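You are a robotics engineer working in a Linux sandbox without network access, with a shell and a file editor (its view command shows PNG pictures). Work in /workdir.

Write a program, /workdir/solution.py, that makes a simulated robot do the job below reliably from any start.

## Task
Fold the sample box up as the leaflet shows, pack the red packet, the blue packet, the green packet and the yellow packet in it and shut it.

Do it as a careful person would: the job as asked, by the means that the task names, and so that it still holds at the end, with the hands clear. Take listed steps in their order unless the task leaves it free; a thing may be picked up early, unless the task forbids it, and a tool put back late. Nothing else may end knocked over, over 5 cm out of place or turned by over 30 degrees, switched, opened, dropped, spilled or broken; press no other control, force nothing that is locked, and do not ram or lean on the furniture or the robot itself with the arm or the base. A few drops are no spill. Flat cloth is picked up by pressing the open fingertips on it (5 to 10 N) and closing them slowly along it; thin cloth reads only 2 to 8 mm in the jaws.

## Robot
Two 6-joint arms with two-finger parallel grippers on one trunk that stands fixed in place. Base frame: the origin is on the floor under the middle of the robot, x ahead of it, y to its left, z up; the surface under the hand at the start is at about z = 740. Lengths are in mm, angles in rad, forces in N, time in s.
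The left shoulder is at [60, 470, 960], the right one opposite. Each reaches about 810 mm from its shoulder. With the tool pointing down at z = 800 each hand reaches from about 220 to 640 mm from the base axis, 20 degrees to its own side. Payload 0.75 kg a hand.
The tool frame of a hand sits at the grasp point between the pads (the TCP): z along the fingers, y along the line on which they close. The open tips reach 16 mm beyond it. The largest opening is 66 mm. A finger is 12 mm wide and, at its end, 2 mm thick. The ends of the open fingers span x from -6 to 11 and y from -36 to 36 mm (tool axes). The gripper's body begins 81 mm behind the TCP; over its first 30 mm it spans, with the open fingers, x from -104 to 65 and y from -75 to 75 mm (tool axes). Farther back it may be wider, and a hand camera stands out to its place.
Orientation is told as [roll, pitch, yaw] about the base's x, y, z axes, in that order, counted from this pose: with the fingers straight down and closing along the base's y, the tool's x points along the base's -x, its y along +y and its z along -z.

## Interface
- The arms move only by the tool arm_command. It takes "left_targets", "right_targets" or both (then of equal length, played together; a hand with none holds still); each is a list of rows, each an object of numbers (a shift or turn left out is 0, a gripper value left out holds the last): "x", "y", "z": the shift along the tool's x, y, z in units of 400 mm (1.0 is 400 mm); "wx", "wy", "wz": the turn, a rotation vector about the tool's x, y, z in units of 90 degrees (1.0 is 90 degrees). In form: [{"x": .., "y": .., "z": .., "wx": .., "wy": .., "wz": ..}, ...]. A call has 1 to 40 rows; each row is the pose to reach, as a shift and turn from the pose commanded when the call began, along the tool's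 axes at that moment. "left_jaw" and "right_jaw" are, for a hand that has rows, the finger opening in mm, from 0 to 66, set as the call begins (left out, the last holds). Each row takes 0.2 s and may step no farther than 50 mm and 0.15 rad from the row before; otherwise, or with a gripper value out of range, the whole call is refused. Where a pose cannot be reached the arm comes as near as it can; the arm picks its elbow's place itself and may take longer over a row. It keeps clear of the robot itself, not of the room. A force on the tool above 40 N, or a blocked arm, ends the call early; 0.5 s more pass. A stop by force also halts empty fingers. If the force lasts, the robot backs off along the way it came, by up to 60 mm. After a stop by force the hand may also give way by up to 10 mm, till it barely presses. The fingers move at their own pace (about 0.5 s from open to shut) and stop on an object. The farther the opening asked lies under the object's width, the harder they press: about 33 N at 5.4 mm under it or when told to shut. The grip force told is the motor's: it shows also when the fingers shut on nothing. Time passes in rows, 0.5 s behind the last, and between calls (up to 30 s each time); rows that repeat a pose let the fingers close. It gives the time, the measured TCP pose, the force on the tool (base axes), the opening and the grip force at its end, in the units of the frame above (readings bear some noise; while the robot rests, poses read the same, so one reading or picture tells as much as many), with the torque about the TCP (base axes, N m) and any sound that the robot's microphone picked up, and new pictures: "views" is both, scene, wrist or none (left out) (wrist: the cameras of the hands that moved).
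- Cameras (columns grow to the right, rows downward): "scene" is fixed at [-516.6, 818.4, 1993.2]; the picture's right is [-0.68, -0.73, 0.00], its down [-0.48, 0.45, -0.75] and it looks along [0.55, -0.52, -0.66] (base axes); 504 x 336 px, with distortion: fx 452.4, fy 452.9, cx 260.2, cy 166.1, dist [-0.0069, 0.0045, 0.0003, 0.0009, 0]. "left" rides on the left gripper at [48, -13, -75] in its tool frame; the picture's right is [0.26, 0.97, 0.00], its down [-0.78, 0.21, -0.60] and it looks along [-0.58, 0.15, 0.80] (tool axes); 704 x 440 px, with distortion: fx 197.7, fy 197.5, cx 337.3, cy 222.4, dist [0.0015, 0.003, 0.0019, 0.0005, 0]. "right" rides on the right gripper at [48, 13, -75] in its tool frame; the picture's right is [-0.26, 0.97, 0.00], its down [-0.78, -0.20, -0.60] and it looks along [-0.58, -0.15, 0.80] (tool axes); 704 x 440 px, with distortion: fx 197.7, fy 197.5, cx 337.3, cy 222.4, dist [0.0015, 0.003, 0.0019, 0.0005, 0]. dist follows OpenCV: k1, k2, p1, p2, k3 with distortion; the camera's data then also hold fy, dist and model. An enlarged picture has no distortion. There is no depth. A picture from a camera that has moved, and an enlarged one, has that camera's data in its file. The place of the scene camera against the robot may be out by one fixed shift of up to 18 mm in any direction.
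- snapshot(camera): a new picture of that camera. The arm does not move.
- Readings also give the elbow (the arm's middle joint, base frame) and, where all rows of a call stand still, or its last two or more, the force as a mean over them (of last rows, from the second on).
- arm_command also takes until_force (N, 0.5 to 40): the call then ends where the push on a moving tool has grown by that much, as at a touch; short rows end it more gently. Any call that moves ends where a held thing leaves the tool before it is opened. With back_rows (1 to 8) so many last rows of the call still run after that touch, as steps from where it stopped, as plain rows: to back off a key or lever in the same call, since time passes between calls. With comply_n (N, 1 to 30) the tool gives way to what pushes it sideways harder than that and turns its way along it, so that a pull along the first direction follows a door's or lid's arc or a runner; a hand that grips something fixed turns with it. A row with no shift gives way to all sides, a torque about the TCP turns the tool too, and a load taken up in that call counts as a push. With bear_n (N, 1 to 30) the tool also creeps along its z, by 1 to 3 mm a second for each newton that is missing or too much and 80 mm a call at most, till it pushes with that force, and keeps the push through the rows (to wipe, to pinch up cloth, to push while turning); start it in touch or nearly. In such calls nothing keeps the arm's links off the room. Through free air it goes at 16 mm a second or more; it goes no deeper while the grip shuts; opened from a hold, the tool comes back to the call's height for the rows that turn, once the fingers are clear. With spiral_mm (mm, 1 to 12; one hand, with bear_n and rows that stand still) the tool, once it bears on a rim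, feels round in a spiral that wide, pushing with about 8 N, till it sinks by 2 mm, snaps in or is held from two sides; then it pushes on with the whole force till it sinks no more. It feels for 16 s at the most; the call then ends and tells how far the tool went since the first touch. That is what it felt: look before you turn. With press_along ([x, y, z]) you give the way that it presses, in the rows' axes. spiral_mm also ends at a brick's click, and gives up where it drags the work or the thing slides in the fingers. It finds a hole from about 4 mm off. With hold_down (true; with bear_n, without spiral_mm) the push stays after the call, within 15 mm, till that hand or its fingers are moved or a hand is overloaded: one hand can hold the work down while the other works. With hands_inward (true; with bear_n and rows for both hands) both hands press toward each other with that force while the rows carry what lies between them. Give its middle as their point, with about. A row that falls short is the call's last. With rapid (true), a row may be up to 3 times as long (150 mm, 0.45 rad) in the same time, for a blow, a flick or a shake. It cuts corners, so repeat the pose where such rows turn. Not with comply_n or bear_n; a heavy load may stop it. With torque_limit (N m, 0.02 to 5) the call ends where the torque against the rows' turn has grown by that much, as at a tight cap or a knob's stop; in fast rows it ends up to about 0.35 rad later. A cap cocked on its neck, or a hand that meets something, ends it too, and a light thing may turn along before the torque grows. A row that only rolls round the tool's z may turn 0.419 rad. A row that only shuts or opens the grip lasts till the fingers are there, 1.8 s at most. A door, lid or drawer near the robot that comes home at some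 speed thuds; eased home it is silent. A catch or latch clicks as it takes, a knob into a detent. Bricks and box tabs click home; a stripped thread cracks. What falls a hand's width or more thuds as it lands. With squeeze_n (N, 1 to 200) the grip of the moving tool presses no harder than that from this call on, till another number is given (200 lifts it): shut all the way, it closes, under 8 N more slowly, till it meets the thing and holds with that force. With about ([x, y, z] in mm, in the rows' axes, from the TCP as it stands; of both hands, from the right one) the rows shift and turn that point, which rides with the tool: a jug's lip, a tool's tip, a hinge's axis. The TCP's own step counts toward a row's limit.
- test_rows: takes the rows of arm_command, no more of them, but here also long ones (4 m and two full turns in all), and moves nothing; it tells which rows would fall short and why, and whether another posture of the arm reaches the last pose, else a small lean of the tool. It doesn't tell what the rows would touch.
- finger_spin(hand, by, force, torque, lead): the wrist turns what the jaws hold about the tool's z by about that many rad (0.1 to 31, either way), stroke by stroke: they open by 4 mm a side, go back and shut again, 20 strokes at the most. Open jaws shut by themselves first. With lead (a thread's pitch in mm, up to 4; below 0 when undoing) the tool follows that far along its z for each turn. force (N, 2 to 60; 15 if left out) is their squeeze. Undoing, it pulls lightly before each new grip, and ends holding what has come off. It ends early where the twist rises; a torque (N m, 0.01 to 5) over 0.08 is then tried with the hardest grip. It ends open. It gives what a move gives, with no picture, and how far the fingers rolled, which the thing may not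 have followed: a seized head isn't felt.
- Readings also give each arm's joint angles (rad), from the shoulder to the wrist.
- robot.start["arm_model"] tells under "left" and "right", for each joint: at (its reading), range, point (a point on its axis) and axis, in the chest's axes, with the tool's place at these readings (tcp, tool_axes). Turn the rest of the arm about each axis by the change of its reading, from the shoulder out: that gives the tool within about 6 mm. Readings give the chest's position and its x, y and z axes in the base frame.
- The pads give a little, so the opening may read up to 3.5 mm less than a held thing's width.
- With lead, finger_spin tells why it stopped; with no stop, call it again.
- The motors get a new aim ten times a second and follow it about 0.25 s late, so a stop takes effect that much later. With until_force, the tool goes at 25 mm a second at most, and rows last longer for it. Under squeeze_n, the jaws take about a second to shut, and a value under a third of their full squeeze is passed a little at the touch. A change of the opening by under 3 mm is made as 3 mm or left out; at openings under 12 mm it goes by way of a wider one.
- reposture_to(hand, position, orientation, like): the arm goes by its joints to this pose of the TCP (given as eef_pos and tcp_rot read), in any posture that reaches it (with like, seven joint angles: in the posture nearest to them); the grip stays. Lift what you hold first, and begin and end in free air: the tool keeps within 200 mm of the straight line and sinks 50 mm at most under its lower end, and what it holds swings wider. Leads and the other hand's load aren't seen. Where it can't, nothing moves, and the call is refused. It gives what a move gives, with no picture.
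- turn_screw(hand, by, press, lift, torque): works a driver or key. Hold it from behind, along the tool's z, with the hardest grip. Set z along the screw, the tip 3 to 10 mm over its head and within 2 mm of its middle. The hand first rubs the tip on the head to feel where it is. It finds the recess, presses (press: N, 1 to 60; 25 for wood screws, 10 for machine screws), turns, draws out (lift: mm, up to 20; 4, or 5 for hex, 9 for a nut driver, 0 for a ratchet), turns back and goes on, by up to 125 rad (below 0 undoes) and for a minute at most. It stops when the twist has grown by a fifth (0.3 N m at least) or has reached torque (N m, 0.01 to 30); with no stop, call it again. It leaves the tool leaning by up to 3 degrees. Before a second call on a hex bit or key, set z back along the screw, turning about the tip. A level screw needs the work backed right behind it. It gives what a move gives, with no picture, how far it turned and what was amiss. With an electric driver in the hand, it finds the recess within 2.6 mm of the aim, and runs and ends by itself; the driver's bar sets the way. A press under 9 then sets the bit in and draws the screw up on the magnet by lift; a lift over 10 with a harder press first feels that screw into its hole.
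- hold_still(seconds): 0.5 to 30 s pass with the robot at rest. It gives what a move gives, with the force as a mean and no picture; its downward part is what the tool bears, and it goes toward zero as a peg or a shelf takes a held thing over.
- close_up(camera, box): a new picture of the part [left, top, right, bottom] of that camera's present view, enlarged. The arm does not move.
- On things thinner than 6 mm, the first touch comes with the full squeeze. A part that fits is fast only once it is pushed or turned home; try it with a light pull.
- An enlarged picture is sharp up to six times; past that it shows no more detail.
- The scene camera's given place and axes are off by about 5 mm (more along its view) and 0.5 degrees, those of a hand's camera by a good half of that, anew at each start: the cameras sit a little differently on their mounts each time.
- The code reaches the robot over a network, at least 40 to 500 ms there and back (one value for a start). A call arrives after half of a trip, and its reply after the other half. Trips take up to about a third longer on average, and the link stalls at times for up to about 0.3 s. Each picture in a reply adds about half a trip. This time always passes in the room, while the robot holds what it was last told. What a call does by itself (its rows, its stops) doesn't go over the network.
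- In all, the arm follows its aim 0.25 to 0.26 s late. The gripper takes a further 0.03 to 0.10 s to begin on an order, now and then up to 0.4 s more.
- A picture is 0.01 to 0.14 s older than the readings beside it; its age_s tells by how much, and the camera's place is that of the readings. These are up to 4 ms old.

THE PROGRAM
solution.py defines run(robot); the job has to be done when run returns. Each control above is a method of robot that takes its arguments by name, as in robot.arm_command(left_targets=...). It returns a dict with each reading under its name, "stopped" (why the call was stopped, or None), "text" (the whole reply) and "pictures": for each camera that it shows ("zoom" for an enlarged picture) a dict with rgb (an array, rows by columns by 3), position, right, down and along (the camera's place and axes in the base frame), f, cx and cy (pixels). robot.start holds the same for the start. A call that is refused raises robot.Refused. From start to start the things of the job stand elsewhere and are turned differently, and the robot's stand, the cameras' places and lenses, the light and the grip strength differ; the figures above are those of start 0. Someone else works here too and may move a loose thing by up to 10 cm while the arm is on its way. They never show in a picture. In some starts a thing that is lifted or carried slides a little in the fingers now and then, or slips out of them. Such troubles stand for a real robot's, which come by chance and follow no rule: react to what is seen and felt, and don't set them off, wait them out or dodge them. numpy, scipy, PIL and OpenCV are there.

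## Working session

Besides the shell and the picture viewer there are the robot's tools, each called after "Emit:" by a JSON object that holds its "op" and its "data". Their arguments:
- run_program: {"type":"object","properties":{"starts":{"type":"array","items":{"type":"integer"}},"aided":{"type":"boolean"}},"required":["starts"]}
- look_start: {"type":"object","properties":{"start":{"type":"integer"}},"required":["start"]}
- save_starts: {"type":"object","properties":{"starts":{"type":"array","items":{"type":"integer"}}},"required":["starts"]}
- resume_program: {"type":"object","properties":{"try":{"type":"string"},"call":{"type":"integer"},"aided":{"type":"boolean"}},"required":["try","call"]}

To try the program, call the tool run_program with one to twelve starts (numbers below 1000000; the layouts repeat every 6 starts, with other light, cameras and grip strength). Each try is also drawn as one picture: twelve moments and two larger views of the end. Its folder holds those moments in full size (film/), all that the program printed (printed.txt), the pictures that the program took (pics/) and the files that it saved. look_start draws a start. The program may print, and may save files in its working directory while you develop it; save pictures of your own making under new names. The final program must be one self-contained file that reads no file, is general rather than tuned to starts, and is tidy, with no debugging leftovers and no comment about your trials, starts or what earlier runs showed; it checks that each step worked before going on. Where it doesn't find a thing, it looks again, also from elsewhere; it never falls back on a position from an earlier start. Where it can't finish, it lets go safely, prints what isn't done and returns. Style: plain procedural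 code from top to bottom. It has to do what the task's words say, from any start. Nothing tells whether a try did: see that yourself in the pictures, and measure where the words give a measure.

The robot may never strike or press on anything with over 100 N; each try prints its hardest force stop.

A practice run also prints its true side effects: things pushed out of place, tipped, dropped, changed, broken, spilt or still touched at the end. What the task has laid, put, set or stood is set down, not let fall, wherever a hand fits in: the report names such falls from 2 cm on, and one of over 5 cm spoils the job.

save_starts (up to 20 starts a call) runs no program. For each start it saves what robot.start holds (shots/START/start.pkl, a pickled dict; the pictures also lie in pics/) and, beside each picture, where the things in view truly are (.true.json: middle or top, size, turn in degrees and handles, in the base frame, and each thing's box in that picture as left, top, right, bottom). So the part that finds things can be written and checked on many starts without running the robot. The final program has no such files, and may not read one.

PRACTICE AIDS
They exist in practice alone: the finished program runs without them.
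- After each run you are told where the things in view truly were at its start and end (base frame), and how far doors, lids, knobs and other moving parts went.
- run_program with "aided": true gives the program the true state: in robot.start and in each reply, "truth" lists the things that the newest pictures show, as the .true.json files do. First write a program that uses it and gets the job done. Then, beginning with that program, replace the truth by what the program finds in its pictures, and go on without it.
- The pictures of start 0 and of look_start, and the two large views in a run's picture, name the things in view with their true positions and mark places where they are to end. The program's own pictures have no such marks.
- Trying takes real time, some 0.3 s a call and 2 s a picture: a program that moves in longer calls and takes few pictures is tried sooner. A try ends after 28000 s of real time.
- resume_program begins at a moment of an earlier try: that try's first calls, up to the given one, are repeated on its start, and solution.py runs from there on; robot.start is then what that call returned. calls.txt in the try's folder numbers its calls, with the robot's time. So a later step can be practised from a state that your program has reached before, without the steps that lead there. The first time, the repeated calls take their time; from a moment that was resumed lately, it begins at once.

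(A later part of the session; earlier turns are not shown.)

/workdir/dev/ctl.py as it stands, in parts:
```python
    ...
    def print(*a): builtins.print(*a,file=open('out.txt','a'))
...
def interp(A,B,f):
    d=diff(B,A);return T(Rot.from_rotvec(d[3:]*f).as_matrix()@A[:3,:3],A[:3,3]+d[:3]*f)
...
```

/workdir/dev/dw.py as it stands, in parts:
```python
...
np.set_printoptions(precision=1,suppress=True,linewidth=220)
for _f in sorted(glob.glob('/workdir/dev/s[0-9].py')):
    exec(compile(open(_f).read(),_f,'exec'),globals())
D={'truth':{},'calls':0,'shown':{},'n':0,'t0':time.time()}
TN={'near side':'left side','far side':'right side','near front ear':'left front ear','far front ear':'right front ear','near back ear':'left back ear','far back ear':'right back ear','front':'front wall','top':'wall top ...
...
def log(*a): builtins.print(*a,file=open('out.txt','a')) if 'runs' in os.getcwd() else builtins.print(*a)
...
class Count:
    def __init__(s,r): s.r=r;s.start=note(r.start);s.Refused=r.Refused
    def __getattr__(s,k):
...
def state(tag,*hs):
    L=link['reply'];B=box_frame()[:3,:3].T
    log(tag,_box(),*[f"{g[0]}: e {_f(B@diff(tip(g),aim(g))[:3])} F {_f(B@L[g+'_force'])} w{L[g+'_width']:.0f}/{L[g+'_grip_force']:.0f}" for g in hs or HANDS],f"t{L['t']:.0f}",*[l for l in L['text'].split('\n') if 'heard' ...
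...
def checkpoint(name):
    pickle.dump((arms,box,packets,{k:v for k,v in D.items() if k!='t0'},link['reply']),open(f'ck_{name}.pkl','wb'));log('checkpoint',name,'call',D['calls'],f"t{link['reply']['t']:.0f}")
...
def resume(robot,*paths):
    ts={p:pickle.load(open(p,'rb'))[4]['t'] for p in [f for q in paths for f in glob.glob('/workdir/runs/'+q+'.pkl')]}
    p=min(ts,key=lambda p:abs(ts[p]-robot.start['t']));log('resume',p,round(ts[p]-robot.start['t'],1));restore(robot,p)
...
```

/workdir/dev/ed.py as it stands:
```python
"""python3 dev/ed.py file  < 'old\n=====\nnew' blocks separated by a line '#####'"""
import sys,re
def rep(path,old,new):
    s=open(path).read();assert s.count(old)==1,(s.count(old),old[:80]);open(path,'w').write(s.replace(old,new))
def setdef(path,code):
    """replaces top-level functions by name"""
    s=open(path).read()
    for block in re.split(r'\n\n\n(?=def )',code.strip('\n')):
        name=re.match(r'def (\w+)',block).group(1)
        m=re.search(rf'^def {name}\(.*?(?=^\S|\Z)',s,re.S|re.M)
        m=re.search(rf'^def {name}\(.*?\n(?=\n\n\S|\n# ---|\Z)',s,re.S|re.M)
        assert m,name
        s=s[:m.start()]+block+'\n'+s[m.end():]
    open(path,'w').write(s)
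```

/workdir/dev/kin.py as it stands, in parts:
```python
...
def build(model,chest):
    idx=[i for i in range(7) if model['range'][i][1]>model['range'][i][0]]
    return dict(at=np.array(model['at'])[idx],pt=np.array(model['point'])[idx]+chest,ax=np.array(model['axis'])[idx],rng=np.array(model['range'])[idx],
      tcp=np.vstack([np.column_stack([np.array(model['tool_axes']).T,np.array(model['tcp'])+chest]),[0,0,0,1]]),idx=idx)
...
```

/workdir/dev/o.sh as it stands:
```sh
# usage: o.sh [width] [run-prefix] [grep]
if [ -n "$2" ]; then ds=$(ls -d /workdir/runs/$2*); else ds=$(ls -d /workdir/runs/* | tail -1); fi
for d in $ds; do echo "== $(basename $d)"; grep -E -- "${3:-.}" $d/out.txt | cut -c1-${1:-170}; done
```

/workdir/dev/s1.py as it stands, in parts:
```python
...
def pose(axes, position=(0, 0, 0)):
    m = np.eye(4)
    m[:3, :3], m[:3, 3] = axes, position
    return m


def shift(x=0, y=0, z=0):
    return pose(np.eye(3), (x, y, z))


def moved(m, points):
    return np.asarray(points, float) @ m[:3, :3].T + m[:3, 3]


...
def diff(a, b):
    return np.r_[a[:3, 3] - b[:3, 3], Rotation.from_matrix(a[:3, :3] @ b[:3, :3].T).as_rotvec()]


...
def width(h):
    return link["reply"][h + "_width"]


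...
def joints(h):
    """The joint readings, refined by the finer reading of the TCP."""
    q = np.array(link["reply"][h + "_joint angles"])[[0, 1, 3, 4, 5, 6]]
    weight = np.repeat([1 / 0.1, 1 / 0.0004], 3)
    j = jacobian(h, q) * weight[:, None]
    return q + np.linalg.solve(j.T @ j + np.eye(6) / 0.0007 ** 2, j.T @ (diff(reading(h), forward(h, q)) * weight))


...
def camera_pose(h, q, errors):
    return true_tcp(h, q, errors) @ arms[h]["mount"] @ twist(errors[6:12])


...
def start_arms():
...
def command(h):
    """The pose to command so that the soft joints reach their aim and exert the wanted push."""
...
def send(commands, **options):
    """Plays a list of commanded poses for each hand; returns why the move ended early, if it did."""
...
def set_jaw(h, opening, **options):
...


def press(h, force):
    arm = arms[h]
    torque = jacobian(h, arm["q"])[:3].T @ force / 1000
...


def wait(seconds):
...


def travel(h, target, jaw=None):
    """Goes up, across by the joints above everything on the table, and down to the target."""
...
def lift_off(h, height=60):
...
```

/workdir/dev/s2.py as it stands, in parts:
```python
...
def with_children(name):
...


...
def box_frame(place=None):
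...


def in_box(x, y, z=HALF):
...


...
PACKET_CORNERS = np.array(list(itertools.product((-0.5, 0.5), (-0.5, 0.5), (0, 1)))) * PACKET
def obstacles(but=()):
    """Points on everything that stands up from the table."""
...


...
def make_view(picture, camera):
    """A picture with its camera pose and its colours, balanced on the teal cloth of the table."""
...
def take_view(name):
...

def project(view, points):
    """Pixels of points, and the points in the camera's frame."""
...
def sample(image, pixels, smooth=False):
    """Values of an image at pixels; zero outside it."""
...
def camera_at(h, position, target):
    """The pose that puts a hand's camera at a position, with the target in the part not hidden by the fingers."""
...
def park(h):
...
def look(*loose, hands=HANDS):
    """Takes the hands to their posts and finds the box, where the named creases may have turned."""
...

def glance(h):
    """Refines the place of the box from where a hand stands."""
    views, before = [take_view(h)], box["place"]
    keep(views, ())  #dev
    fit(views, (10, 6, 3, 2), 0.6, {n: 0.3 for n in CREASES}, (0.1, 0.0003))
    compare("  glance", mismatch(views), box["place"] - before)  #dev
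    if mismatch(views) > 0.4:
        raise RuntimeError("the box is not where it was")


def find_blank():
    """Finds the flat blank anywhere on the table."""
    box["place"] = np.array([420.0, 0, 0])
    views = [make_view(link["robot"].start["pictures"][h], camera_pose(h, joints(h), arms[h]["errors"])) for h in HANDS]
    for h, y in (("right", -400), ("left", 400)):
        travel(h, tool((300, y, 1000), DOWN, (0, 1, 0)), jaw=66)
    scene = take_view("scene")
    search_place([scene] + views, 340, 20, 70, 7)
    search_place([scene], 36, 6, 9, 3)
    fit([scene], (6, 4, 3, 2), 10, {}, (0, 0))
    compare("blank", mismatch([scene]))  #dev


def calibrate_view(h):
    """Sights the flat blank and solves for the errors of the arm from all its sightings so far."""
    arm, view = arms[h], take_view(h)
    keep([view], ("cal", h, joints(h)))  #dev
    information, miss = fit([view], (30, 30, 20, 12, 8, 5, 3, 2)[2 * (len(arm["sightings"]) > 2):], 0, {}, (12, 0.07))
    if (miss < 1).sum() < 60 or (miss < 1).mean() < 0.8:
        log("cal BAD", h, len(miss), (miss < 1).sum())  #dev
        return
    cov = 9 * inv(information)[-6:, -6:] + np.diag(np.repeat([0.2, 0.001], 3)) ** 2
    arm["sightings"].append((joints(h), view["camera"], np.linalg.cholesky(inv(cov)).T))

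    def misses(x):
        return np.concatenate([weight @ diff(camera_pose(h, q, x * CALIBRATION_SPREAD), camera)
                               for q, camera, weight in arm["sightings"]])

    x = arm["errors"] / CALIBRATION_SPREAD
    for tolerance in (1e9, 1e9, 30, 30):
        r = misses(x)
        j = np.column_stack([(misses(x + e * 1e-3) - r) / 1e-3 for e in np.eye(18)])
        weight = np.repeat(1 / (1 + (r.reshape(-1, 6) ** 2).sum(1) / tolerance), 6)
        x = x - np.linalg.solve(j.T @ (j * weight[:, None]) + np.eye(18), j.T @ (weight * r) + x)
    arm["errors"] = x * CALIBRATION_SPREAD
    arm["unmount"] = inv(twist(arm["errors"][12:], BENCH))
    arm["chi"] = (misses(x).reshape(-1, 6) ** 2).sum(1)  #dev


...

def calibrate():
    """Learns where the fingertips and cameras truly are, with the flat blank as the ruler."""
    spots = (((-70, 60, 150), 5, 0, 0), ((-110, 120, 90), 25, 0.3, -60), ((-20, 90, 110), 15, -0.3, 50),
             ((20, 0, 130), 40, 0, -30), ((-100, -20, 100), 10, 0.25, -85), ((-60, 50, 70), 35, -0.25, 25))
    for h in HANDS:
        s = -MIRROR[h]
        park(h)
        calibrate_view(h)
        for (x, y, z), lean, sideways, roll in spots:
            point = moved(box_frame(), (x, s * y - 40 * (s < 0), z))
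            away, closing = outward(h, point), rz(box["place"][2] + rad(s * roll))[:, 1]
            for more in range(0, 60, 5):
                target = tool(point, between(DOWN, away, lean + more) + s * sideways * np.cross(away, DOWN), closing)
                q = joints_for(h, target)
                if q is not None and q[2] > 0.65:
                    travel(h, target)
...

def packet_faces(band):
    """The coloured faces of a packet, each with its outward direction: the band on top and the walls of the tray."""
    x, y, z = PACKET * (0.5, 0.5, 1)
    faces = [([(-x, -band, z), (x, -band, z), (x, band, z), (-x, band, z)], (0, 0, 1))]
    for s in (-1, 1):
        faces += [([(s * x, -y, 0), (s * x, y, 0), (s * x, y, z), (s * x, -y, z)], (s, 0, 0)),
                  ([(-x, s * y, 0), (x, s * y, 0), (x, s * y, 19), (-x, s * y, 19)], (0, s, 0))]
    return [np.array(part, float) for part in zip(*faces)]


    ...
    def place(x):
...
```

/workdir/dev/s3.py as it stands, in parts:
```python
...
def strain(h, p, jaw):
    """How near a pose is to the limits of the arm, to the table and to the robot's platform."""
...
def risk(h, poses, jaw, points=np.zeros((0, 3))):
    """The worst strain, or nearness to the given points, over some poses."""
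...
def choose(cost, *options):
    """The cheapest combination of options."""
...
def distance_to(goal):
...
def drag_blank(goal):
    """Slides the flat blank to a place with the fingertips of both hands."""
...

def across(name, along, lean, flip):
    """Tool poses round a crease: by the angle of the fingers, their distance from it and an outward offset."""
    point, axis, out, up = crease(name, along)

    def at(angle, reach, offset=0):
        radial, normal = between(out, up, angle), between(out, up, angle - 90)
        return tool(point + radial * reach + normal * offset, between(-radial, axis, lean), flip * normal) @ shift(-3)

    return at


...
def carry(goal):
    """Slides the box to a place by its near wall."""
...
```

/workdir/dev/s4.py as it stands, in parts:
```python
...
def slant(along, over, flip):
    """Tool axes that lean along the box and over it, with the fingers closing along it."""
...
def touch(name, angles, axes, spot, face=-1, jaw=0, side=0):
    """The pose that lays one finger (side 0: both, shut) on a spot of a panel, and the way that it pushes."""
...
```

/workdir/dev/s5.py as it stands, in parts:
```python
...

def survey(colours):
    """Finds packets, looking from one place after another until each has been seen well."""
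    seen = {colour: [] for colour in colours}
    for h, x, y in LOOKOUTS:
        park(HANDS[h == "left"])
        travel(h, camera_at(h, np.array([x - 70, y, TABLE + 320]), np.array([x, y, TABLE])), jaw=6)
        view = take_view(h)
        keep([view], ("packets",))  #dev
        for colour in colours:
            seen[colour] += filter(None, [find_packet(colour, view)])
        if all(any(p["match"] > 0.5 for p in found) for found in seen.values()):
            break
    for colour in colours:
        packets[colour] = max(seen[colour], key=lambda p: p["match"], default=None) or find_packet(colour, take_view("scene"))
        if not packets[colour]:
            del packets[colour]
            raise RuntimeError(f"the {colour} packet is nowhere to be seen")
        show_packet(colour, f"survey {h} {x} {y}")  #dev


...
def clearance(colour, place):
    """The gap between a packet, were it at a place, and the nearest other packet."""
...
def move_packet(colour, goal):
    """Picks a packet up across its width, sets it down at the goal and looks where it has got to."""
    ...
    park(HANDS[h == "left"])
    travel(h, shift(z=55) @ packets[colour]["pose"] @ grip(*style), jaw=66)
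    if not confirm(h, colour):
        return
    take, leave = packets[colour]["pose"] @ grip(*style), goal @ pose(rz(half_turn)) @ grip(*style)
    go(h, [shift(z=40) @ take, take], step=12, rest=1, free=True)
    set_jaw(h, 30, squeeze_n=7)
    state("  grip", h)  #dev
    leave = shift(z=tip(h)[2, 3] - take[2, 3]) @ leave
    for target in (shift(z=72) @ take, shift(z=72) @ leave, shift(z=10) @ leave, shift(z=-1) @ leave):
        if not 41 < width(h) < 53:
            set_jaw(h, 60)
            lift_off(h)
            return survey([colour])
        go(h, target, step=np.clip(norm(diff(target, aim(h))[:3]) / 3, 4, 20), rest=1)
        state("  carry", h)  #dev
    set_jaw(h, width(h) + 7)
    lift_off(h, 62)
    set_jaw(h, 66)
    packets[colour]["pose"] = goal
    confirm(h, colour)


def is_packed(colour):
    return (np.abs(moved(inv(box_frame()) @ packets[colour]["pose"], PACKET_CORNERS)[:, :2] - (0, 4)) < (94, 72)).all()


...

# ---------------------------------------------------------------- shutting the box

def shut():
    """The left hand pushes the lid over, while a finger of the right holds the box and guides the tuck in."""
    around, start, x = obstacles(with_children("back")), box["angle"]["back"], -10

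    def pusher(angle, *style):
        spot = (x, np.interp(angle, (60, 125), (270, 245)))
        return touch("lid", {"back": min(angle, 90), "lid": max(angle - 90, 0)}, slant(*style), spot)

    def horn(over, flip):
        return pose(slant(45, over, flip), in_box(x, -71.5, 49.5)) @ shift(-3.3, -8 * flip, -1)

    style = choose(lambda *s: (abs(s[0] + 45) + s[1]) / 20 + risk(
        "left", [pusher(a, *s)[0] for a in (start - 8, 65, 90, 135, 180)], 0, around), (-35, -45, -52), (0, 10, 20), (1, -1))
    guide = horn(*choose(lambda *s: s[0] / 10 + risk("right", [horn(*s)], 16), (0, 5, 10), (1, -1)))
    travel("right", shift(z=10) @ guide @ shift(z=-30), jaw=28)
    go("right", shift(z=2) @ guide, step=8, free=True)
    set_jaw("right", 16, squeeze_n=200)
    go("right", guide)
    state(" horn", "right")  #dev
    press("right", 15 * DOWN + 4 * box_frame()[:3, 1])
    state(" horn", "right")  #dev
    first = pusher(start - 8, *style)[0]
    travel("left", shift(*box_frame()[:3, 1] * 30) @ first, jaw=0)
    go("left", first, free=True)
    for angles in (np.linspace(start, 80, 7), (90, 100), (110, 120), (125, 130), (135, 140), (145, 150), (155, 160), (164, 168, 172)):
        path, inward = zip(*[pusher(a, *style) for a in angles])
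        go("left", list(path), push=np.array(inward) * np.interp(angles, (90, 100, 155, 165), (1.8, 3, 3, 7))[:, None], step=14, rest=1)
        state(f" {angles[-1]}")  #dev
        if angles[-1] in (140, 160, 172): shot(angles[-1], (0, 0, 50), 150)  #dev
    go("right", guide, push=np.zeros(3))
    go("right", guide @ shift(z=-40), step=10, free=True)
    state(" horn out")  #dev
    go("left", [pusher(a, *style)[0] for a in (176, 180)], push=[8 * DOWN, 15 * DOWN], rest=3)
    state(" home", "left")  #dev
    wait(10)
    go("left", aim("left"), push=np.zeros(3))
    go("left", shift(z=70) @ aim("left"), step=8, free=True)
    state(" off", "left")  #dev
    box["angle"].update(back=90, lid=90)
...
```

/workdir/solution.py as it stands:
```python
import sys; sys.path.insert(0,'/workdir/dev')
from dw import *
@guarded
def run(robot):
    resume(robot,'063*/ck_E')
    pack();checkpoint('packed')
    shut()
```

View /workdir/runs/065_start7/film.png

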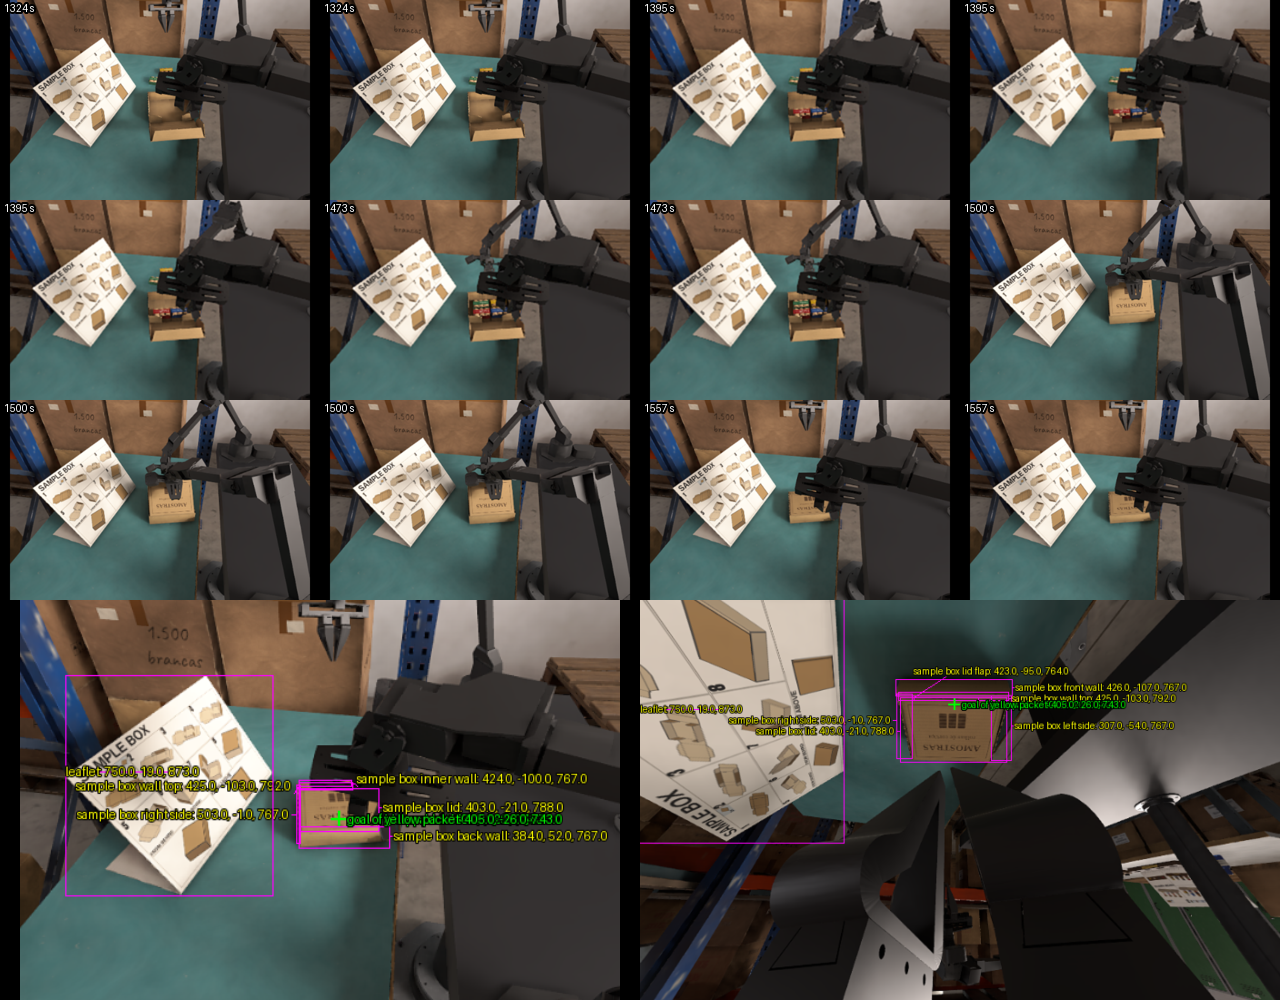

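View /workdir/dev/m.png

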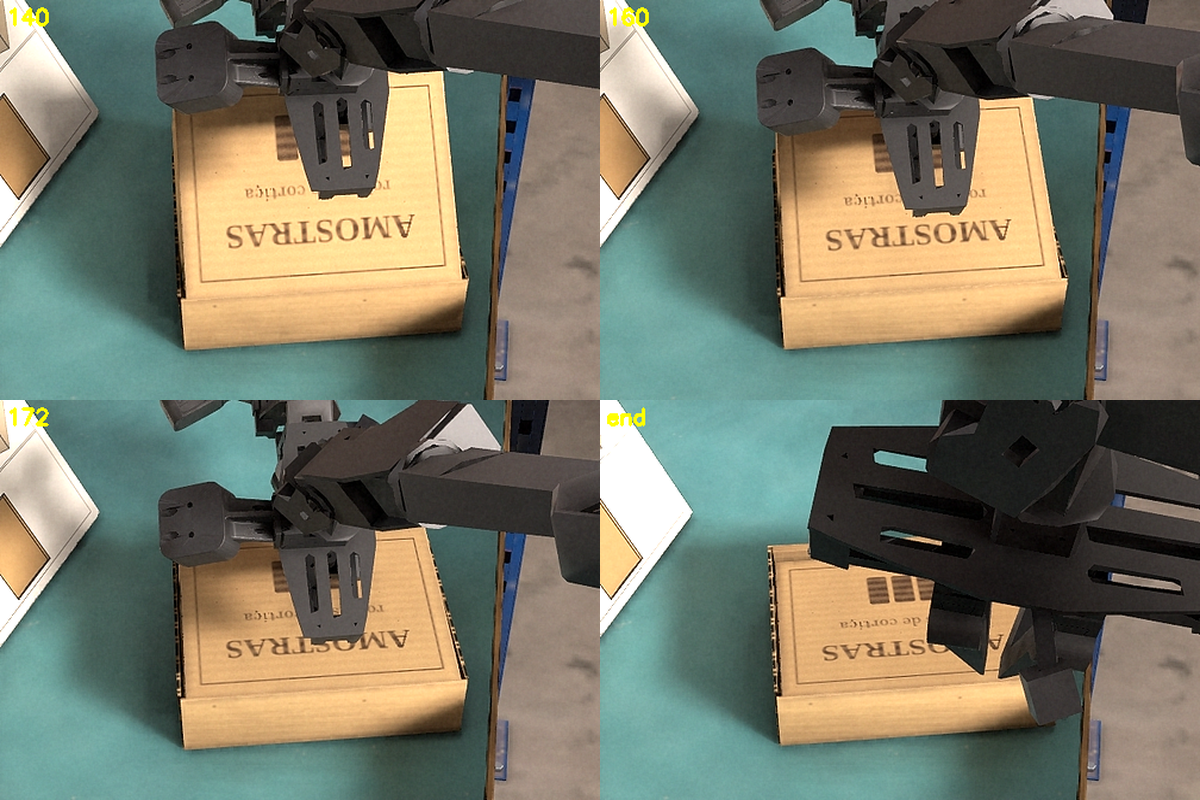

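```bash
cd /workdir && python3 - <<'EOF'
import sys;sys.path.insert(0,'dev')
from ed import *
s=open('dev/s5.py').read()
j=s.index('# ---------------------------------------------------------------- shutting')
s=s[:j]+'''# ---------------------------------------------------------------- shutting the box

def brace_front(x):
    """Sets the right fingers astride the front wall: they hold the box, and the upper one is a ramp for the tuck."""
    def stance(over, flip):
        return pose(slant(45, over, flip), in_box(x, -71.5, 49.5)) @ shift(-3.3, -8 * flip, -1)

    ramp = stance(*choose(lambda over, flip: over / 10 + risk("right", [stance(over, flip)], 16), (0, 5, 10), (1, -1)))
    travel("right", shift(z=10) @ ramp @ shift(z=-30), jaw=28)
    go("right", shift(z=2) @ ramp, step=8, free=True)
    set_jaw("right", 16, squeeze_n=200)
    go("right", ramp)
    press("right", 15 * DOWN + 4 * box_frame()[:3, 1])
    state(" horn", "right")  #dev
    if norm(diff(tip("right"), ramp)[:3]) > 13:
        raise RuntimeError("the fingers missed the front wall")


def shut():
    """Pushes the lid over with a finger of the left hand, so that the wings and the tuck slide into the box."""
    around, back, lid, x = obstacles(with_children("back")), box["angle"]["back"], box["angle"]["lid"], -10

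    def pusher(angle, *style):
        bent = max(angle - 90, lid + (angle - back - lid) * (0.15 if lid < 8 else 0.35))
        return touch("lid", {"back": angle - bent, "lid": bent}, slant(*style), (x, np.interp(angle, (60, 125), (270, 245))))

    def push_over(angles):
        path, inward = zip(*[pusher(a, *style) for a in angles])
        go("left", list(path), push=np.interp(angles, (90, 100, 155, 165), (1.8, 3, 3, 6))[:, None] * inward, step=14, rest=1)
        state(f" {angles[-1]}")  #dev
        return diff(aim("left"), tip("left"))[:3] @ inward[-1]

    start = back + lid - 8
    style = choose(lambda *s: (abs(s[0] + 45) + s[1]) / 20 + risk(
        "left", [pusher(a, *s)[0] for a in np.linspace(start, 180, 6)], 0, around), (-35, -45, -52), (0, 10, 20), (1, -1))
    brace_front(x)
    first = pusher(start, *style)[0]
    travel("left", shift(*box_frame()[:3, 1] * 30) @ first, jaw=0)
    go("left", first, free=True)
    push_over(np.linspace(start, 120, 14))
    for end in (130, 140, 150, 160, 166, 172):
        if push_over([end - 3, end]) > 13:
            push_over(np.linspace(end, 90, 8))
            raise RuntimeError("the lid met an obstacle")
    go("right", aim("right"), push=np.zeros(3), jaw=width("right") + 3)
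    go("right", aim("right") @ shift(z=-40), step=10, free=True)
    state(" horn out")  #dev
    home = pusher(180, *style)[0]
    for force in (3, 5, 7, 10, 14):
        go("left", home, push=force * DOWN, step=6, rest=2)
        state(f" home {force}", "left")  #dev
        if tip("left")[2, 3] < home[2, 3] + 1:
            break
    wait(10)
    lift_off("left", 80)
    box["angle"].update(back=88, lid=92)
    look("lid")
    state(" end", "left")  #dev
    if box["angle"]["back"] + box["angle"]["lid"] < 172:
        raise RuntimeError("the lid did not stay shut")


# ---------------------------------------------------------------- the job

def let_go():
    """Sets down a packet that is in the fingers, opens them and draws both hands back."""
    for h in HANDS[::-1]:
        arms[h]["q"] = joints(h)
        if arms[h].pop("laden", False):
            send({h: [shift(z=TABLE + 12 - tip(h)[2, 3]) @ command(h)]}, until_force=8)
        if tip(h)[2, 3] < TABLE + 230:
            go(h, tip(h), push=np.zeros(3), jaw=width(h) + 20, rest=2)
            ways = [shift(z=up) @ aim(h) @ shift(z=-back) for up, back in ((15, 45), (0, 45), (40, 0))]
            go(h, min(ways, key=lambda p: strain(h, p, 30) == np.inf), step=12)


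def attempt(step, place, loose, *arguments):
    """Does a step with the box at a place. After a mishap it lets go, looks at the box and begins the step anew."""
    for retry in range(4):
        try:
            if retry:
                let_go()
                if arms["right"]["sightings"]:
                    look(*loose)
            if place is not None:
                carry(place)
            step(*arguments)
            return True
        except (RuntimeError, link["robot"].Refused) as mishap:
            print(f"{step.__name__}: {mishap}")
            log("MISHAP", step.__name__, mishap, f"c{D['calls']}")  #dev
            state("  mishap")  #dev
    return False


def run(robot):
    link.update(robot=robot, reply=robot.start)
    start_arms()
    # Where the box has to lie for the arms to reach it from the sides that each step needs.
    for_sides, for_front, for_wings, for_lid, for_packing = (np.array([x, y, rad(yaw)]) for x, y, yaw in (
        (415, 120, 22), (418, 45, 0), (472, 0, 15), (420, 20, 0), (410, -25, 15)))
    steps = [
        ("find the blank", find_blank, None, []),
        ("clear a place for it", clear_table, None, []),
        ("lay it within reach", lay_blank, None, [], for_sides),
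        ("fold up the far side", stand_up, None, ["far side"], "far side", 139, for_sides),
        ("fold up the near side", stand_up, None, ["near side"], "near side", 139, for_sides),
        ("fold in the front ears", fold_ears, for_front, ["near front ear", "far front ear"], "right", "front"),
        ("fold in the back ears", fold_ears, for_front, ["near back ear", "far back ear"], "left", "back"),
        ("roll the front wall", roll_front, for_front, ["front"]),
        ("crease the far wing", stand_up, for_wings, ["far wing"], "far wing", 147, for_wings),
        ("crease the near wing", stand_up, for_wings, ["near wing"], "near wing", 147, for_wings),
        ("crease the tuck", stand_up, for_wings, ["tuck"], "tuck", 135, for_wings),
        ("raise the lid", raise_lid, for_lid, ["back"]),
        ("pack the packets", pack, for_packing, ["back"]),
        ("shut the box", shut, for_packing, ["back", "lid"]),
    ]
    for i, (_, *step) in enumerate(steps):
        if i < D.get("step", 0): continue  #dev
        D["step"] = i; log("=== STEP", i, steps[i][0]); checkpoint(f"{i:02d}")  #dev
        if not attempt(*step):
            print("Not done:", "; ".join(s[0] for s in steps[i:]))
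            log("NOT DONE", steps[i][0])  #dev
            attempt(let_go, None, [])
            return
    print("The box is folded, packed and shut.")
    log("DONE")  #dev
'''
s=s.replace('''def is_packed(colour):''','''def clear_table():
    """Moves packets that lie where the box will be folded to free places on the cloth at the right."""
    def in_the_way(colour):
        return moved(packets[colour]["pose"], PACKET_CORNERS)[:, 1].max() > -168

    survey(COLOURS)
    for _ in range(16):
        colour = next(filter(in_the_way, COLOURS), None)
        if not colour:
            return
        view = look_down("right", 540, -280)
        places = [shift(x, y, TABLE + 1) for y in range(-200, -420, -10) for x in range(480, 661, 10)]
        ground = np.array(list(itertools.product(np.linspace(-44, 44, 7), np.linspace(-30, 30, 5), [0])))
        free = [p for p in places if clearance(colour, p) > 18
                and (sample(view["tone"], project(view, moved(p, ground))[0]) < 0).mean() > 0.95]
        if not free:
            break
        move_packet(colour, free[0])
    raise RuntimeError("there is no room on the table")


def is_packed(colour):''')
s=s.replace('''def survey(colours):''','''def look_down(h, x, y):
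    park(HANDS[h == "left"])
    travel(h, camera_at(h, np.array([x - 70, y, TABLE + 320]), np.array([x, y, TABLE])), jaw=6)
    return take_view(h)


def survey(colours):''').replace('''        park(HANDS[h == "left"])
        travel(h, camera_at(h, np.array([x - 70, y, TABLE + 320]), np.array([x, y, TABLE])), jaw=6)
        view = take_view(h)
''','''        view = look_down(h, x, y)
''')
s=s.replace('''    leave = shift(z=tip(h)[2, 3] - take[2, 3]) @ leave
    for target in (shift(z=72) @ take, shift(z=72) @ leave, shift(z=10) @ leave, shift(z=-1) @ leave):
        if not 41 < width(h) < 53:
''','''    leave = shift(z=tip(h)[2, 3] - take[2, 3]) @ leave
    for target in (shift(z=72) @ take, shift(z=72) @ leave, shift(z=10) @ leave, shift(z=-1) @ leave):
        arms[h]["laden"] = 41 < width(h) < 53
        if not arms[h]["laden"]:
''').replace('''    set_jaw(h, width(h) + 7)
    lift_off(h, 62)''','''    arms[h]["laden"] = False
    set_jaw(h, width(h) + 7)
    lift_off(h, 62)''')
open('dev/s5.py','w').write(s)
# find_blank includes the calibration; lay_blank recalibrates after a long slide
rep('dev/s2.py','''    for h in HANDS:
        s = -MIRROR[h]
        park(h)
''','''    for h in HANDS:
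        s, arms[h]["sightings"] = -MIRROR[h], []
        park(h)
''')
s=open('dev/s2.py').read()
a=s.index('def find_blank');b=s.index('def calibrate_view');c=s.index('def packet_faces')
fb=s[a:b].rstrip('\n')+'\n    calibrate()\n    look()\n\n\n'
fb=fb.replace('Finds the flat blank anywhere on the table.','Finds the flat blank anywhere on the table, and calibrates the arms on it.')
fb=fb.replace('''    views = [make_view(link["robot"].start["pictures"][h], camera_pose(h, joints(h), arms[h]["errors"])) for h in HANDS]
''','''    views = [take_view(h) for h in HANDS]
''')
s=s[:a]+s[b:c]+fb+s[c:]
a=s.index('def glance');b=s.index('def calibrate_view');s=s[:a]+s[b:]
open('dev/s2.py','w').write(s)
rep('dev/s3.py','def across(name','''def lay_blank(goal):
    far = distance_to(goal) > 140
    drag_blank(goal)
    if far:
        calibrate()
        D.pop("off", None)  #dev
        look()


def across(name''')
EOF
cat > dev/build.py <<'EOF'
"""python3 dev/build.py final|dev"""
import sys,re,glob,os
src=''.join(open(f).read() for f in sorted(glob.glob('/workdir/dev/s[0-9].py')))
out=''.join(l for l in src.splitlines(True) if not l.rstrip().endswith('#dev'))
open('/workdir/dev/final.py','w').write(out);compile(out,'final','exec')
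if sys.argv[1]=='final': open('/workdir/solution.py','w').write(out)
else:
    # a frozen copy with the logging in, so that edits do not reach starts that begin later
    w=open('/workdir/dev/dw.py').read();a=w.index('for _f in');b=w.index("D={'truth'")
    tail='''
job=run
@guarded
def run(robot):
    if robot.start['t']<1: return job(Count(robot))
    resume(robot,%s);s=start_arms;r=link['reply'];globals()['start_arms']=lambda:link.update(reply=r);job(link['robot'])
'''%(','.join(map(repr,sys.argv[2:])) or "'*/ck_[0-9][0-9]'")
    open('/workdir/solution.py','w').write(w[:a]+src+'\n'+w[b:]+tail)
print(len(out.splitlines()),'lines')
EOF
sed -i 's/    def __init__(s,r): s.r=r;s.start=note(r.start);s.Refused=r.Refused/    def __init__(s,r): s.r=r;s.start=note(r.start);s.Refused=r.Refused/' dev/dw.py
python3 dev/build.py dev && python3 -c "import solution" && python3 -m pyflakes dev/final.py 2>&1 | head
```

```text
1565 lines
python3.13: No module named pyflakes
```

Emit:
{"op": "run_program", "data": {"starts": [16,14,17], "aided": true}}

```text
start 16: the program ran to its end; ended at 338 s after 128 calls; force stops 0; side effects: none; picture: runs/066_start16/film.png
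truly, at the start (base frame, mm): sample box middle [369.0, 242.0, 741.0], turned 43.0 degrees; red packet middle [400.0, -16.0, 753.0], turned 22.0 degrees; sample box inside top [368.0, 243.0, 743.0], turned 43.0 degrees; blue packet middle [493.0, -61.0, 753.0], turned 70.0 degrees; green packet middle [516.0, 71.0, 753.0], turned 43.0 degrees; yellow packet middle [564.0, 16.0, 753.0], turned 44.0 degrees; sample box left front ear middle [350.0, 77.0, 741.0], turned to -0.0 degrees (shut 90.0, open 0.0); leaflet middle [546.0, 482.0, 873.0], turned -43.0 degrees; sample box right back ear middle [390.0, 406.0, 741.0], turned to 0.0 degrees (shut 90.0, open 0.0); sample box right side middle [462.0, 328.0, 741.0], turned to 0.0 degrees (shut 90.0, open 0.0); sample box back wall middle [297.0, 320.0, 741.0], turned to -0.0 degrees (shut 90.0, open 0.0); sample box left side middle [276.0, 156.0, 741.0], turned to 0.0 degrees (shut 90.0, open 0.0); sample box inner wall middle [480.0, 123.0, 741.0], turned to -0.0 degrees (shut 90.0, open 0.0); sample box wall top middle [461.0, 143.0, 741.0], turned to -0.0 degrees (shut 90.0, open 0.0); sample box front wall middle [442.0, 164.0, 741.0], turned to -0.0 degrees (shut 90.0, open 0.0); sample box right lid wing middle [311.0, 476.0, 741.0], turned to 0.0 degrees (shut 90.0, open 0.0)
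truly, at the end (base frame, mm): sample box middle [369.0, 242.0, 741.0], turned 43.0 degrees; red packet middle [503.0, -206.0, 753.0], turned -1.0 degrees; sample box inside top [368.0, 243.0, 743.0], turned 43.0 degrees; blue packet middle [496.0, -60.0, 753.0], turned 67.0 degrees; green packet middle [516.0, 71.0, 753.0], turned 43.0 degrees; yellow packet middle [564.0, 16.0, 753.0], turned 44.0 degrees; sample box inner wall middle [480.0, 123.0, 741.0], turned to -0.0 degrees (shut 90.0, open 0.0); sample box left front ear middle [350.0, 77.0, 741.0], turned to -0.0 degrees (shut 90.0, open 0.0); sample box wall top middle [461.0, 143.0, 741.0], turned to -0.0 degrees (shut 90.0, open 0.0); sample box front wall middle [442.0, 164.0, 741.0], turned to -0.0 degrees (shut 90.0, open 0.0); sample box right lid wing middle [311.0, 476.0, 741.0], turned to 0.0 degrees (shut 90.0, open 0.0); sample box left side middle [276.0, 156.0, 741.0], turned to 0.0 degrees (shut 90.0, open 0.0); sample box lid middle [228.0, 395.0, 741.0], turned to 0.0 degrees (shut 90.0, open 0.0); sample box lid flap middle [162.0, 466.0, 741.0], turned to 0.0 degrees (shut 90.0, open 0.0); sample box right back ear middle [390.0, 406.0, 741.0], turned to 0.0 degrees (shut 90.0, open 0.0); sample box right front ear middle [535.0, 249.0, 741.0], turned to -0.0 degrees (shut 90.0, open 0.0)
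truly, parts that move: sample box left front ear turns from 90 (shut) to 0 (open) degrees: -0 at the start, -0 to -0 on the way, -0 at the end; sample box right back ear turns from 90 (shut) to 0 (open) degrees: 0 at the start, 0 to 0 on the way, 0 at the end; sample box right side turns from 90 (shut) to 0 (open) degrees: 0 at the start, 0 to 0 on the way, 0 at the end; sample box back wall turns from 90 (shut) to 0 (open) degrees: -0 at the start, -0 to -0 on the way, -0 at the end; sample box left side turns from 90 (shut) to 0 (open) degrees: 0 at the start, 0 to 0 on the way, 0 at the end; sample box inner wall turns from 90 (shut) to 0 (open) degrees: -0 at the start, -0 to -0 on the way, -0 at the end; sample box wall top turns from 90 (shut) to 0 (open) degrees: -0 at the start, -0 to -0 on the way, -0 at the end; sample box front wall turns from 90 (shut) to 0 (open) degrees: -0 at the start, -0 to -0 on the way, -0 at the end
clear_table: the right hand cannot reach there
clear_table: the right hand cannot reach there
clear_table: the right hand cannot reach there
clear_table: the right hand cannot reach there
Not done: clear a place for it; lay it within reach; fold up the far side; fold up the near side; fold in the front ears; fold in the back ears; roll the front wall; crease the far wing; crease the near wing; crease the tuck; raise the lid; pack the packets; shut the box

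start 14: the program ran to its end; ended at 897 s after 363 calls; force stops 3, the hardest at 42 N; side effects: none; picture: runs/066_start14/film.png
truly, at the start (base frame, mm): sample box middle [459.0, 32.0, 741.0], turned 0.0 degrees; red packet middle [394.0, -263.0, 753.0], turned 4.0 degrees; sample box inside top [459.0, 34.0, 743.0], turned 0.0 degrees; blue packet middle [415.0, -341.0, 753.0], turned -5.0 degrees; green packet middle [582.0, -241.0, 753.0], turned 7.0 degrees; yellow packet middle [524.0, -324.0, 753.0], turned 4.0 degrees; sample box left side middle [333.0, 32.0, 741.0], turned to 0.0 degrees (shut 90.0, open 0.0); sample box left back ear middle [333.0, 138.0, 741.0], turned to 0.0 degrees (shut 90.0, open 0.0); sample box back wall middle [459.0, 139.0, 741.0], turned to -0.0 degrees (shut 90.0, open 0.0); sample box left front ear middle [333.0, -76.0, 741.0], turned to -0.0 degrees (shut 90.0, open 0.0); sample box left lid wing middle [343.0, 243.0, 741.0], turned to 0.0 degrees (shut 90.0, open 0.0); sample box front wall middle [460.0, -75.0, 741.0], turned to -0.0 degrees (shut 90.0, open 0.0); sample box wall top middle [460.0, -103.0, 741.0], turned to -0.0 degrees (shut 90.0, open 0.0); sample box lid middle [459.0, 240.0, 741.0], turned to 0.0 degrees (shut 90.0, open 0.0); sample box inner wall middle [460.0, -131.0, 741.0], turned to -0.0 degrees (shut 90.0, open 0.0); sample box right side middle [586.0, 32.0, 741.0], turned to 0.0 degrees (shut 90.0, open 0.0)
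truly, at the end (base frame, mm): sample box middle [430.0, 45.0, 742.0], turned -1.0 degrees; red packet middle [394.0, -263.0, 753.0], turned 4.0 degrees; sample box inside top [430.0, 47.0, 743.0], turned -1.0 degrees; blue packet middle [415.0, -341.0, 753.0], turned -5.0 degrees; green packet middle [582.0, -241.0, 753.0], turned 7.0 degrees; yellow packet middle [524.0, -324.0, 753.0], turned 4.0 degrees; sample box left back ear middle [352.0, 135.0, 770.0], turned to 68.6 degrees (shut 90.0, open 0.0); sample box inner wall middle [428.0, -44.0, 797.0], turned to 64.1 degrees (shut 90.0, open 0.0); sample box left side middle [325.0, 47.0, 766.0], turned to 81.5 degrees (shut 90.0, open 0.0); sample box wall top middle [428.0, -67.0, 784.0], turned to 41.3 degrees (shut 90.0, open 0.0); sample box left front ear middle [352.0, -35.0, 771.0], turned to 84.0 degrees (shut 90.0, open 0.0); sample box front wall middle [428.0, -52.0, 761.0], turned to 51.7 degrees (shut 90.0, open 0.0); sample box back wall middle [432.0, 152.0, 742.0], turned to -0.0 degrees (shut 90.0, open 0.0); sample box right front ear middle [505.0, -38.0, 770.0], turned to 82.2 degrees (shut 90.0, open 0.0); sample box left lid wing middle [317.0, 258.0, 742.0], turned to 0.9 degrees (shut 90.0, open 0.0); sample box right back ear middle [509.0, 126.0, 770.0], turned to 80.6 degrees (shut 90.0, open 0.0)
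truly, parts that move: sample box left side turns from 90 (shut) to 0 (open) degrees: 0 at the start, 0 to 136.8 on the way, 81.5 at the end; sample box left back ear turns from 90 (shut) to 0 (open) degrees: 0 at the start, -3.3 to 143.9 on the way, 68.6 at the end; sample box back wall turns from 90 (shut) to 0 (open) degrees: -0 at the start, -1.7 to 6.5 on the way, -0 at the end; sample box left front ear turns from 90 (shut) to 0 (open) degrees: -0 at the start, -3.2 to 142 on the way, 84 at the end; sample box left lid wing turns from 90 (shut) to 0 (open) degrees: 0 at the start, 0 to 0.9 on the way, 0.9 at the end; sample box front wall turns from 90 (shut) to 0 (open) degrees: -0 at the start, -4.4 to 90.9 on the way, 51.7 at the end; sample box wall top turns from 90 (shut) to 0 (open) degrees: -0 at the start, -0.7 to 77.6 on the way, 41.3 at the end; sample box lid turns from 90 (shut) to 0 (open) degrees: 0 at the start, -0.1 to 0.1 on the way, -0 at the end
roll_front: the tabs of the front wall did not catch
roll_front: stopped in row 10 (right hand): the force on the tool passed its limit at 41 N (the readings are from after the stop); the commanded pose is now the measured one
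roll_front: stopped in row 10 (right hand): the force on the tool passed its limit at 42 N (the readings are from after the stop); the commanded pose is now the measured one
roll_front: stopped in row 11 (right hand): the force on the tool passed its limit at 41 N (the readings are from after the stop); the commanded pose is now the measured one
Not done: roll the front wall; crease the far wing; crease the near wing; crease the tuck; raise the lid; pack the packets; shut the box

start 17: the program ran to its end; ended at 1708 s after 612 calls; force stops 0; side effects: none; picture: runs/066_start17/film.png
truly, at the start (base frame, mm): sample box middle [434.0, 31.0, 741.0], turned 5.0 degrees; red packet middle [390.0, -234.0, 753.0], turned 2.0 degrees; sample box inside top [434.0, 33.0, 743.0], turned 5.0 degrees; blue packet middle [394.0, -327.0, 753.0], turned -23.0 degrees; green packet middle [520.0, -279.0, 753.0], turned 6.0 degrees; yellow packet middle [525.0, -378.0, 753.0], turned 19.0 degrees; sample box left side middle [308.0, 20.0, 741.0], turned to 0.0 degrees (shut 90.0, open 0.0); sample box left front ear middle [317.0, -87.0, 741.0], turned to -0.0 degrees (shut 90.0, open 0.0); sample box left back ear middle [298.0, 126.0, 741.0], turned to 0.0 degrees (shut 90.0, open 0.0); sample box front wall middle [443.0, -75.0, 741.0], turned to -0.0 degrees (shut 90.0, open 0.0); sample box back wall middle [424.0, 138.0, 741.0], turned to -0.0 degrees (shut 90.0, open 0.0); sample box wall top middle [446.0, -103.0, 741.0], turned to -0.0 degrees (shut 90.0, open 0.0); sample box inner wall middle [448.0, -131.0, 741.0], turned to -0.0 degrees (shut 90.0, open 0.0); sample box left lid wing middle [299.0, 232.0, 741.0], turned to 0.0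 degrees (shut 90.0, open 0.0); sample box lid middle [415.0, 239.0, 741.0], turned to 0.0 degrees (shut 90.0, open 0.0); sample box right side middle [560.0, 43.0, 741.0], turned to 0.0 degrees (shut 90.0, open 0.0)
truly, at the end (base frame, mm): sample box wall top middle [431.0, -127.0, 792.0], turned to 88.3 degrees (shut 90.0, open 0.0); sample box lid flap middle [429.0, -119.0, 770.0], turned to 86.8 degrees (shut 90.0, open 0.0); sample box front wall middle [432.0, -131.0, 767.0], turned to 89.4 degrees (shut 90.0, open 0.0); sample box lid middle [409.0, -45.0, 791.0], turned to 92.8 degrees (shut 90.0, open 0.0); sample box left lid wing middle [315.0, -74.0, 772.0], turned to 87.8 degrees (shut 90.0, open 0.0); sample box right side middle [509.0, -25.0, 767.0], turned to 89.3 degrees (shut 90.0, open 0.0); sample box left side middle [312.0, -79.0, 767.0], turned to 89.3 degrees (shut 90.0, open 0.0); sample box back wall middle [389.0, 28.0, 767.0], turned to 87.5 degrees (shut 90.0, open 0.0); leaflet middle [747.0, 8.0, 873.0], turned -90.0 degrees
truly, parts that move: sample box left side turns from 90 (shut) to 0 (open) degrees: 0 at the start, 0 to 137.3 on the way, 89.3 at the end; sample box left front ear turns from 90 (shut) to 0 (open) degrees: -0 at the start, -4 to 143.5 on the way, 89.6 at the end; sample box left back ear turns from 90 (shut) to 0 (open) degrees: 0 at the start, -4.1 to 140.9 on the way, 83.4 at the end; sample box front wall turns from 90 (shut) to 0 (open) degrees: -0 at the start, -4.2 to 90.5 on the way, 89.4 at the end; sample box back wall turns from 90 (shut) to 0 (open) degrees: -0 at the start, -1.7 to 90.6 on the way, 87.5 at the end; sample box wall top turns from 90 (shut) to 0 (open) degrees: -0 at the start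, -0.7 to 98.6 on the way, 88.3 at the end; sample box inner wall turns from 90 (shut) to 0 (open) degrees: -0 at the start, -0.1 to 106.3 on the way, 90.9 at the end; sample box left lid wing turns from 90 (shut) to 0 (open) degrees: 0 at the start, 0 to 143.8 on the way, 87.8 at the end
The box is folded, packed and shut.
```

```bash
cd /workdir && for r in 066 067 068; do sh dev/o.sh 150 $r 'STEP|MISHAP|DONE|Error|->|STOP.*force|line '; done
```

```text
== 066_start14
=== STEP 0 find the blank
=== STEP 1 clear a place for it
=== STEP 2 lay it within reach
=== STEP 3 fold up the far side
far side -0 -> 0
far side 0 -> 3
far side 3 -> 32
far side 32 -> 64
far side 64 -> 82
=== STEP 4 fold up the near side
near side -0 -> 1
near side 1 -> 30
near side 30 -> 65
near side 65 -> 80
=== STEP 5 fold in the front ears
=== STEP 6 fold in the back ears
=== STEP 7 roll the front wall
MISHAP roll_front the tabs of the front wall did not catch c306
STOP stopped in row 10 (right hand): the force on the tool passed its limit at 41 N (the readings are from after the stop); the commanded pose is now 
MISHAP roll_front stopped in row 10 (right hand): the force on the tool passed its limit at 41 N (the readings are from after the stop); the commanded
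STOP stopped in row 10 (right hand): the force on the tool passed its limit at 42 N (the readings are from after the stop); the commanded pose is now 
MISHAP roll_front stopped in row 10 (right hand): the force on the tool passed its limit at 42 N (the readings are from after the stop); the commanded
STOP stopped in row 11 (right hand): the force on the tool passed its limit at 41 N (the readings are from after the stop); the commanded pose is now 
MISHAP roll_front stopped in row 11 (right hand): the force on the tool passed its limit at 41 N (the readings are from after the stop); the commanded
NOT DONE roll the front wall
== 066_start16
=== STEP 0 find the blank
=== STEP 1 clear a place for it
MISHAP clear_table the right hand cannot reach there c71
MISHAP clear_table the right hand cannot reach there c89
MISHAP clear_table the right hand cannot reach there c107
MISHAP clear_table the right hand cannot reach there c125
NOT DONE clear a place for it
== 066_start17
=== STEP 0 find the blank
=== STEP 1 clear a place for it
=== STEP 2 lay it within reach
=== STEP 3 fold up the far side
far side -1 -> 0
far side 0 -> 11
far side 11 -> 38
far side 38 -> 82
=== STEP 4 fold up the near side
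near side -1 -> 17
near side 17 -> 32
near side 32 -> 68
near side 68 -> 80
=== STEP 5 fold in the front ears
=== STEP 6 fold in the back ears
=== STEP 7 roll the front wall
=== STEP 8 crease the far wing
far wing -1 -> 1
far wing 1 -> 46
far wing 46 -> 88
=== STEP 9 crease the near wing
near wing -0 -> 2
near wing 2 -> 33
near wing 33 -> 69
near wing 69 -> 86
=== STEP 10 crease the tuck
tuck 0 -> 3
tuck 3 -> 29
tuck 29 -> 66
tuck 66 -> 81
=== STEP 11 raise the lid
=== STEP 12 pack the packets
=== STEP 13 shut the box
DONE
ls: cannot access '/workdir/runs/067*': No such file or directory
ls: cannot access '/workdir/runs/068*': No such file or directory
```

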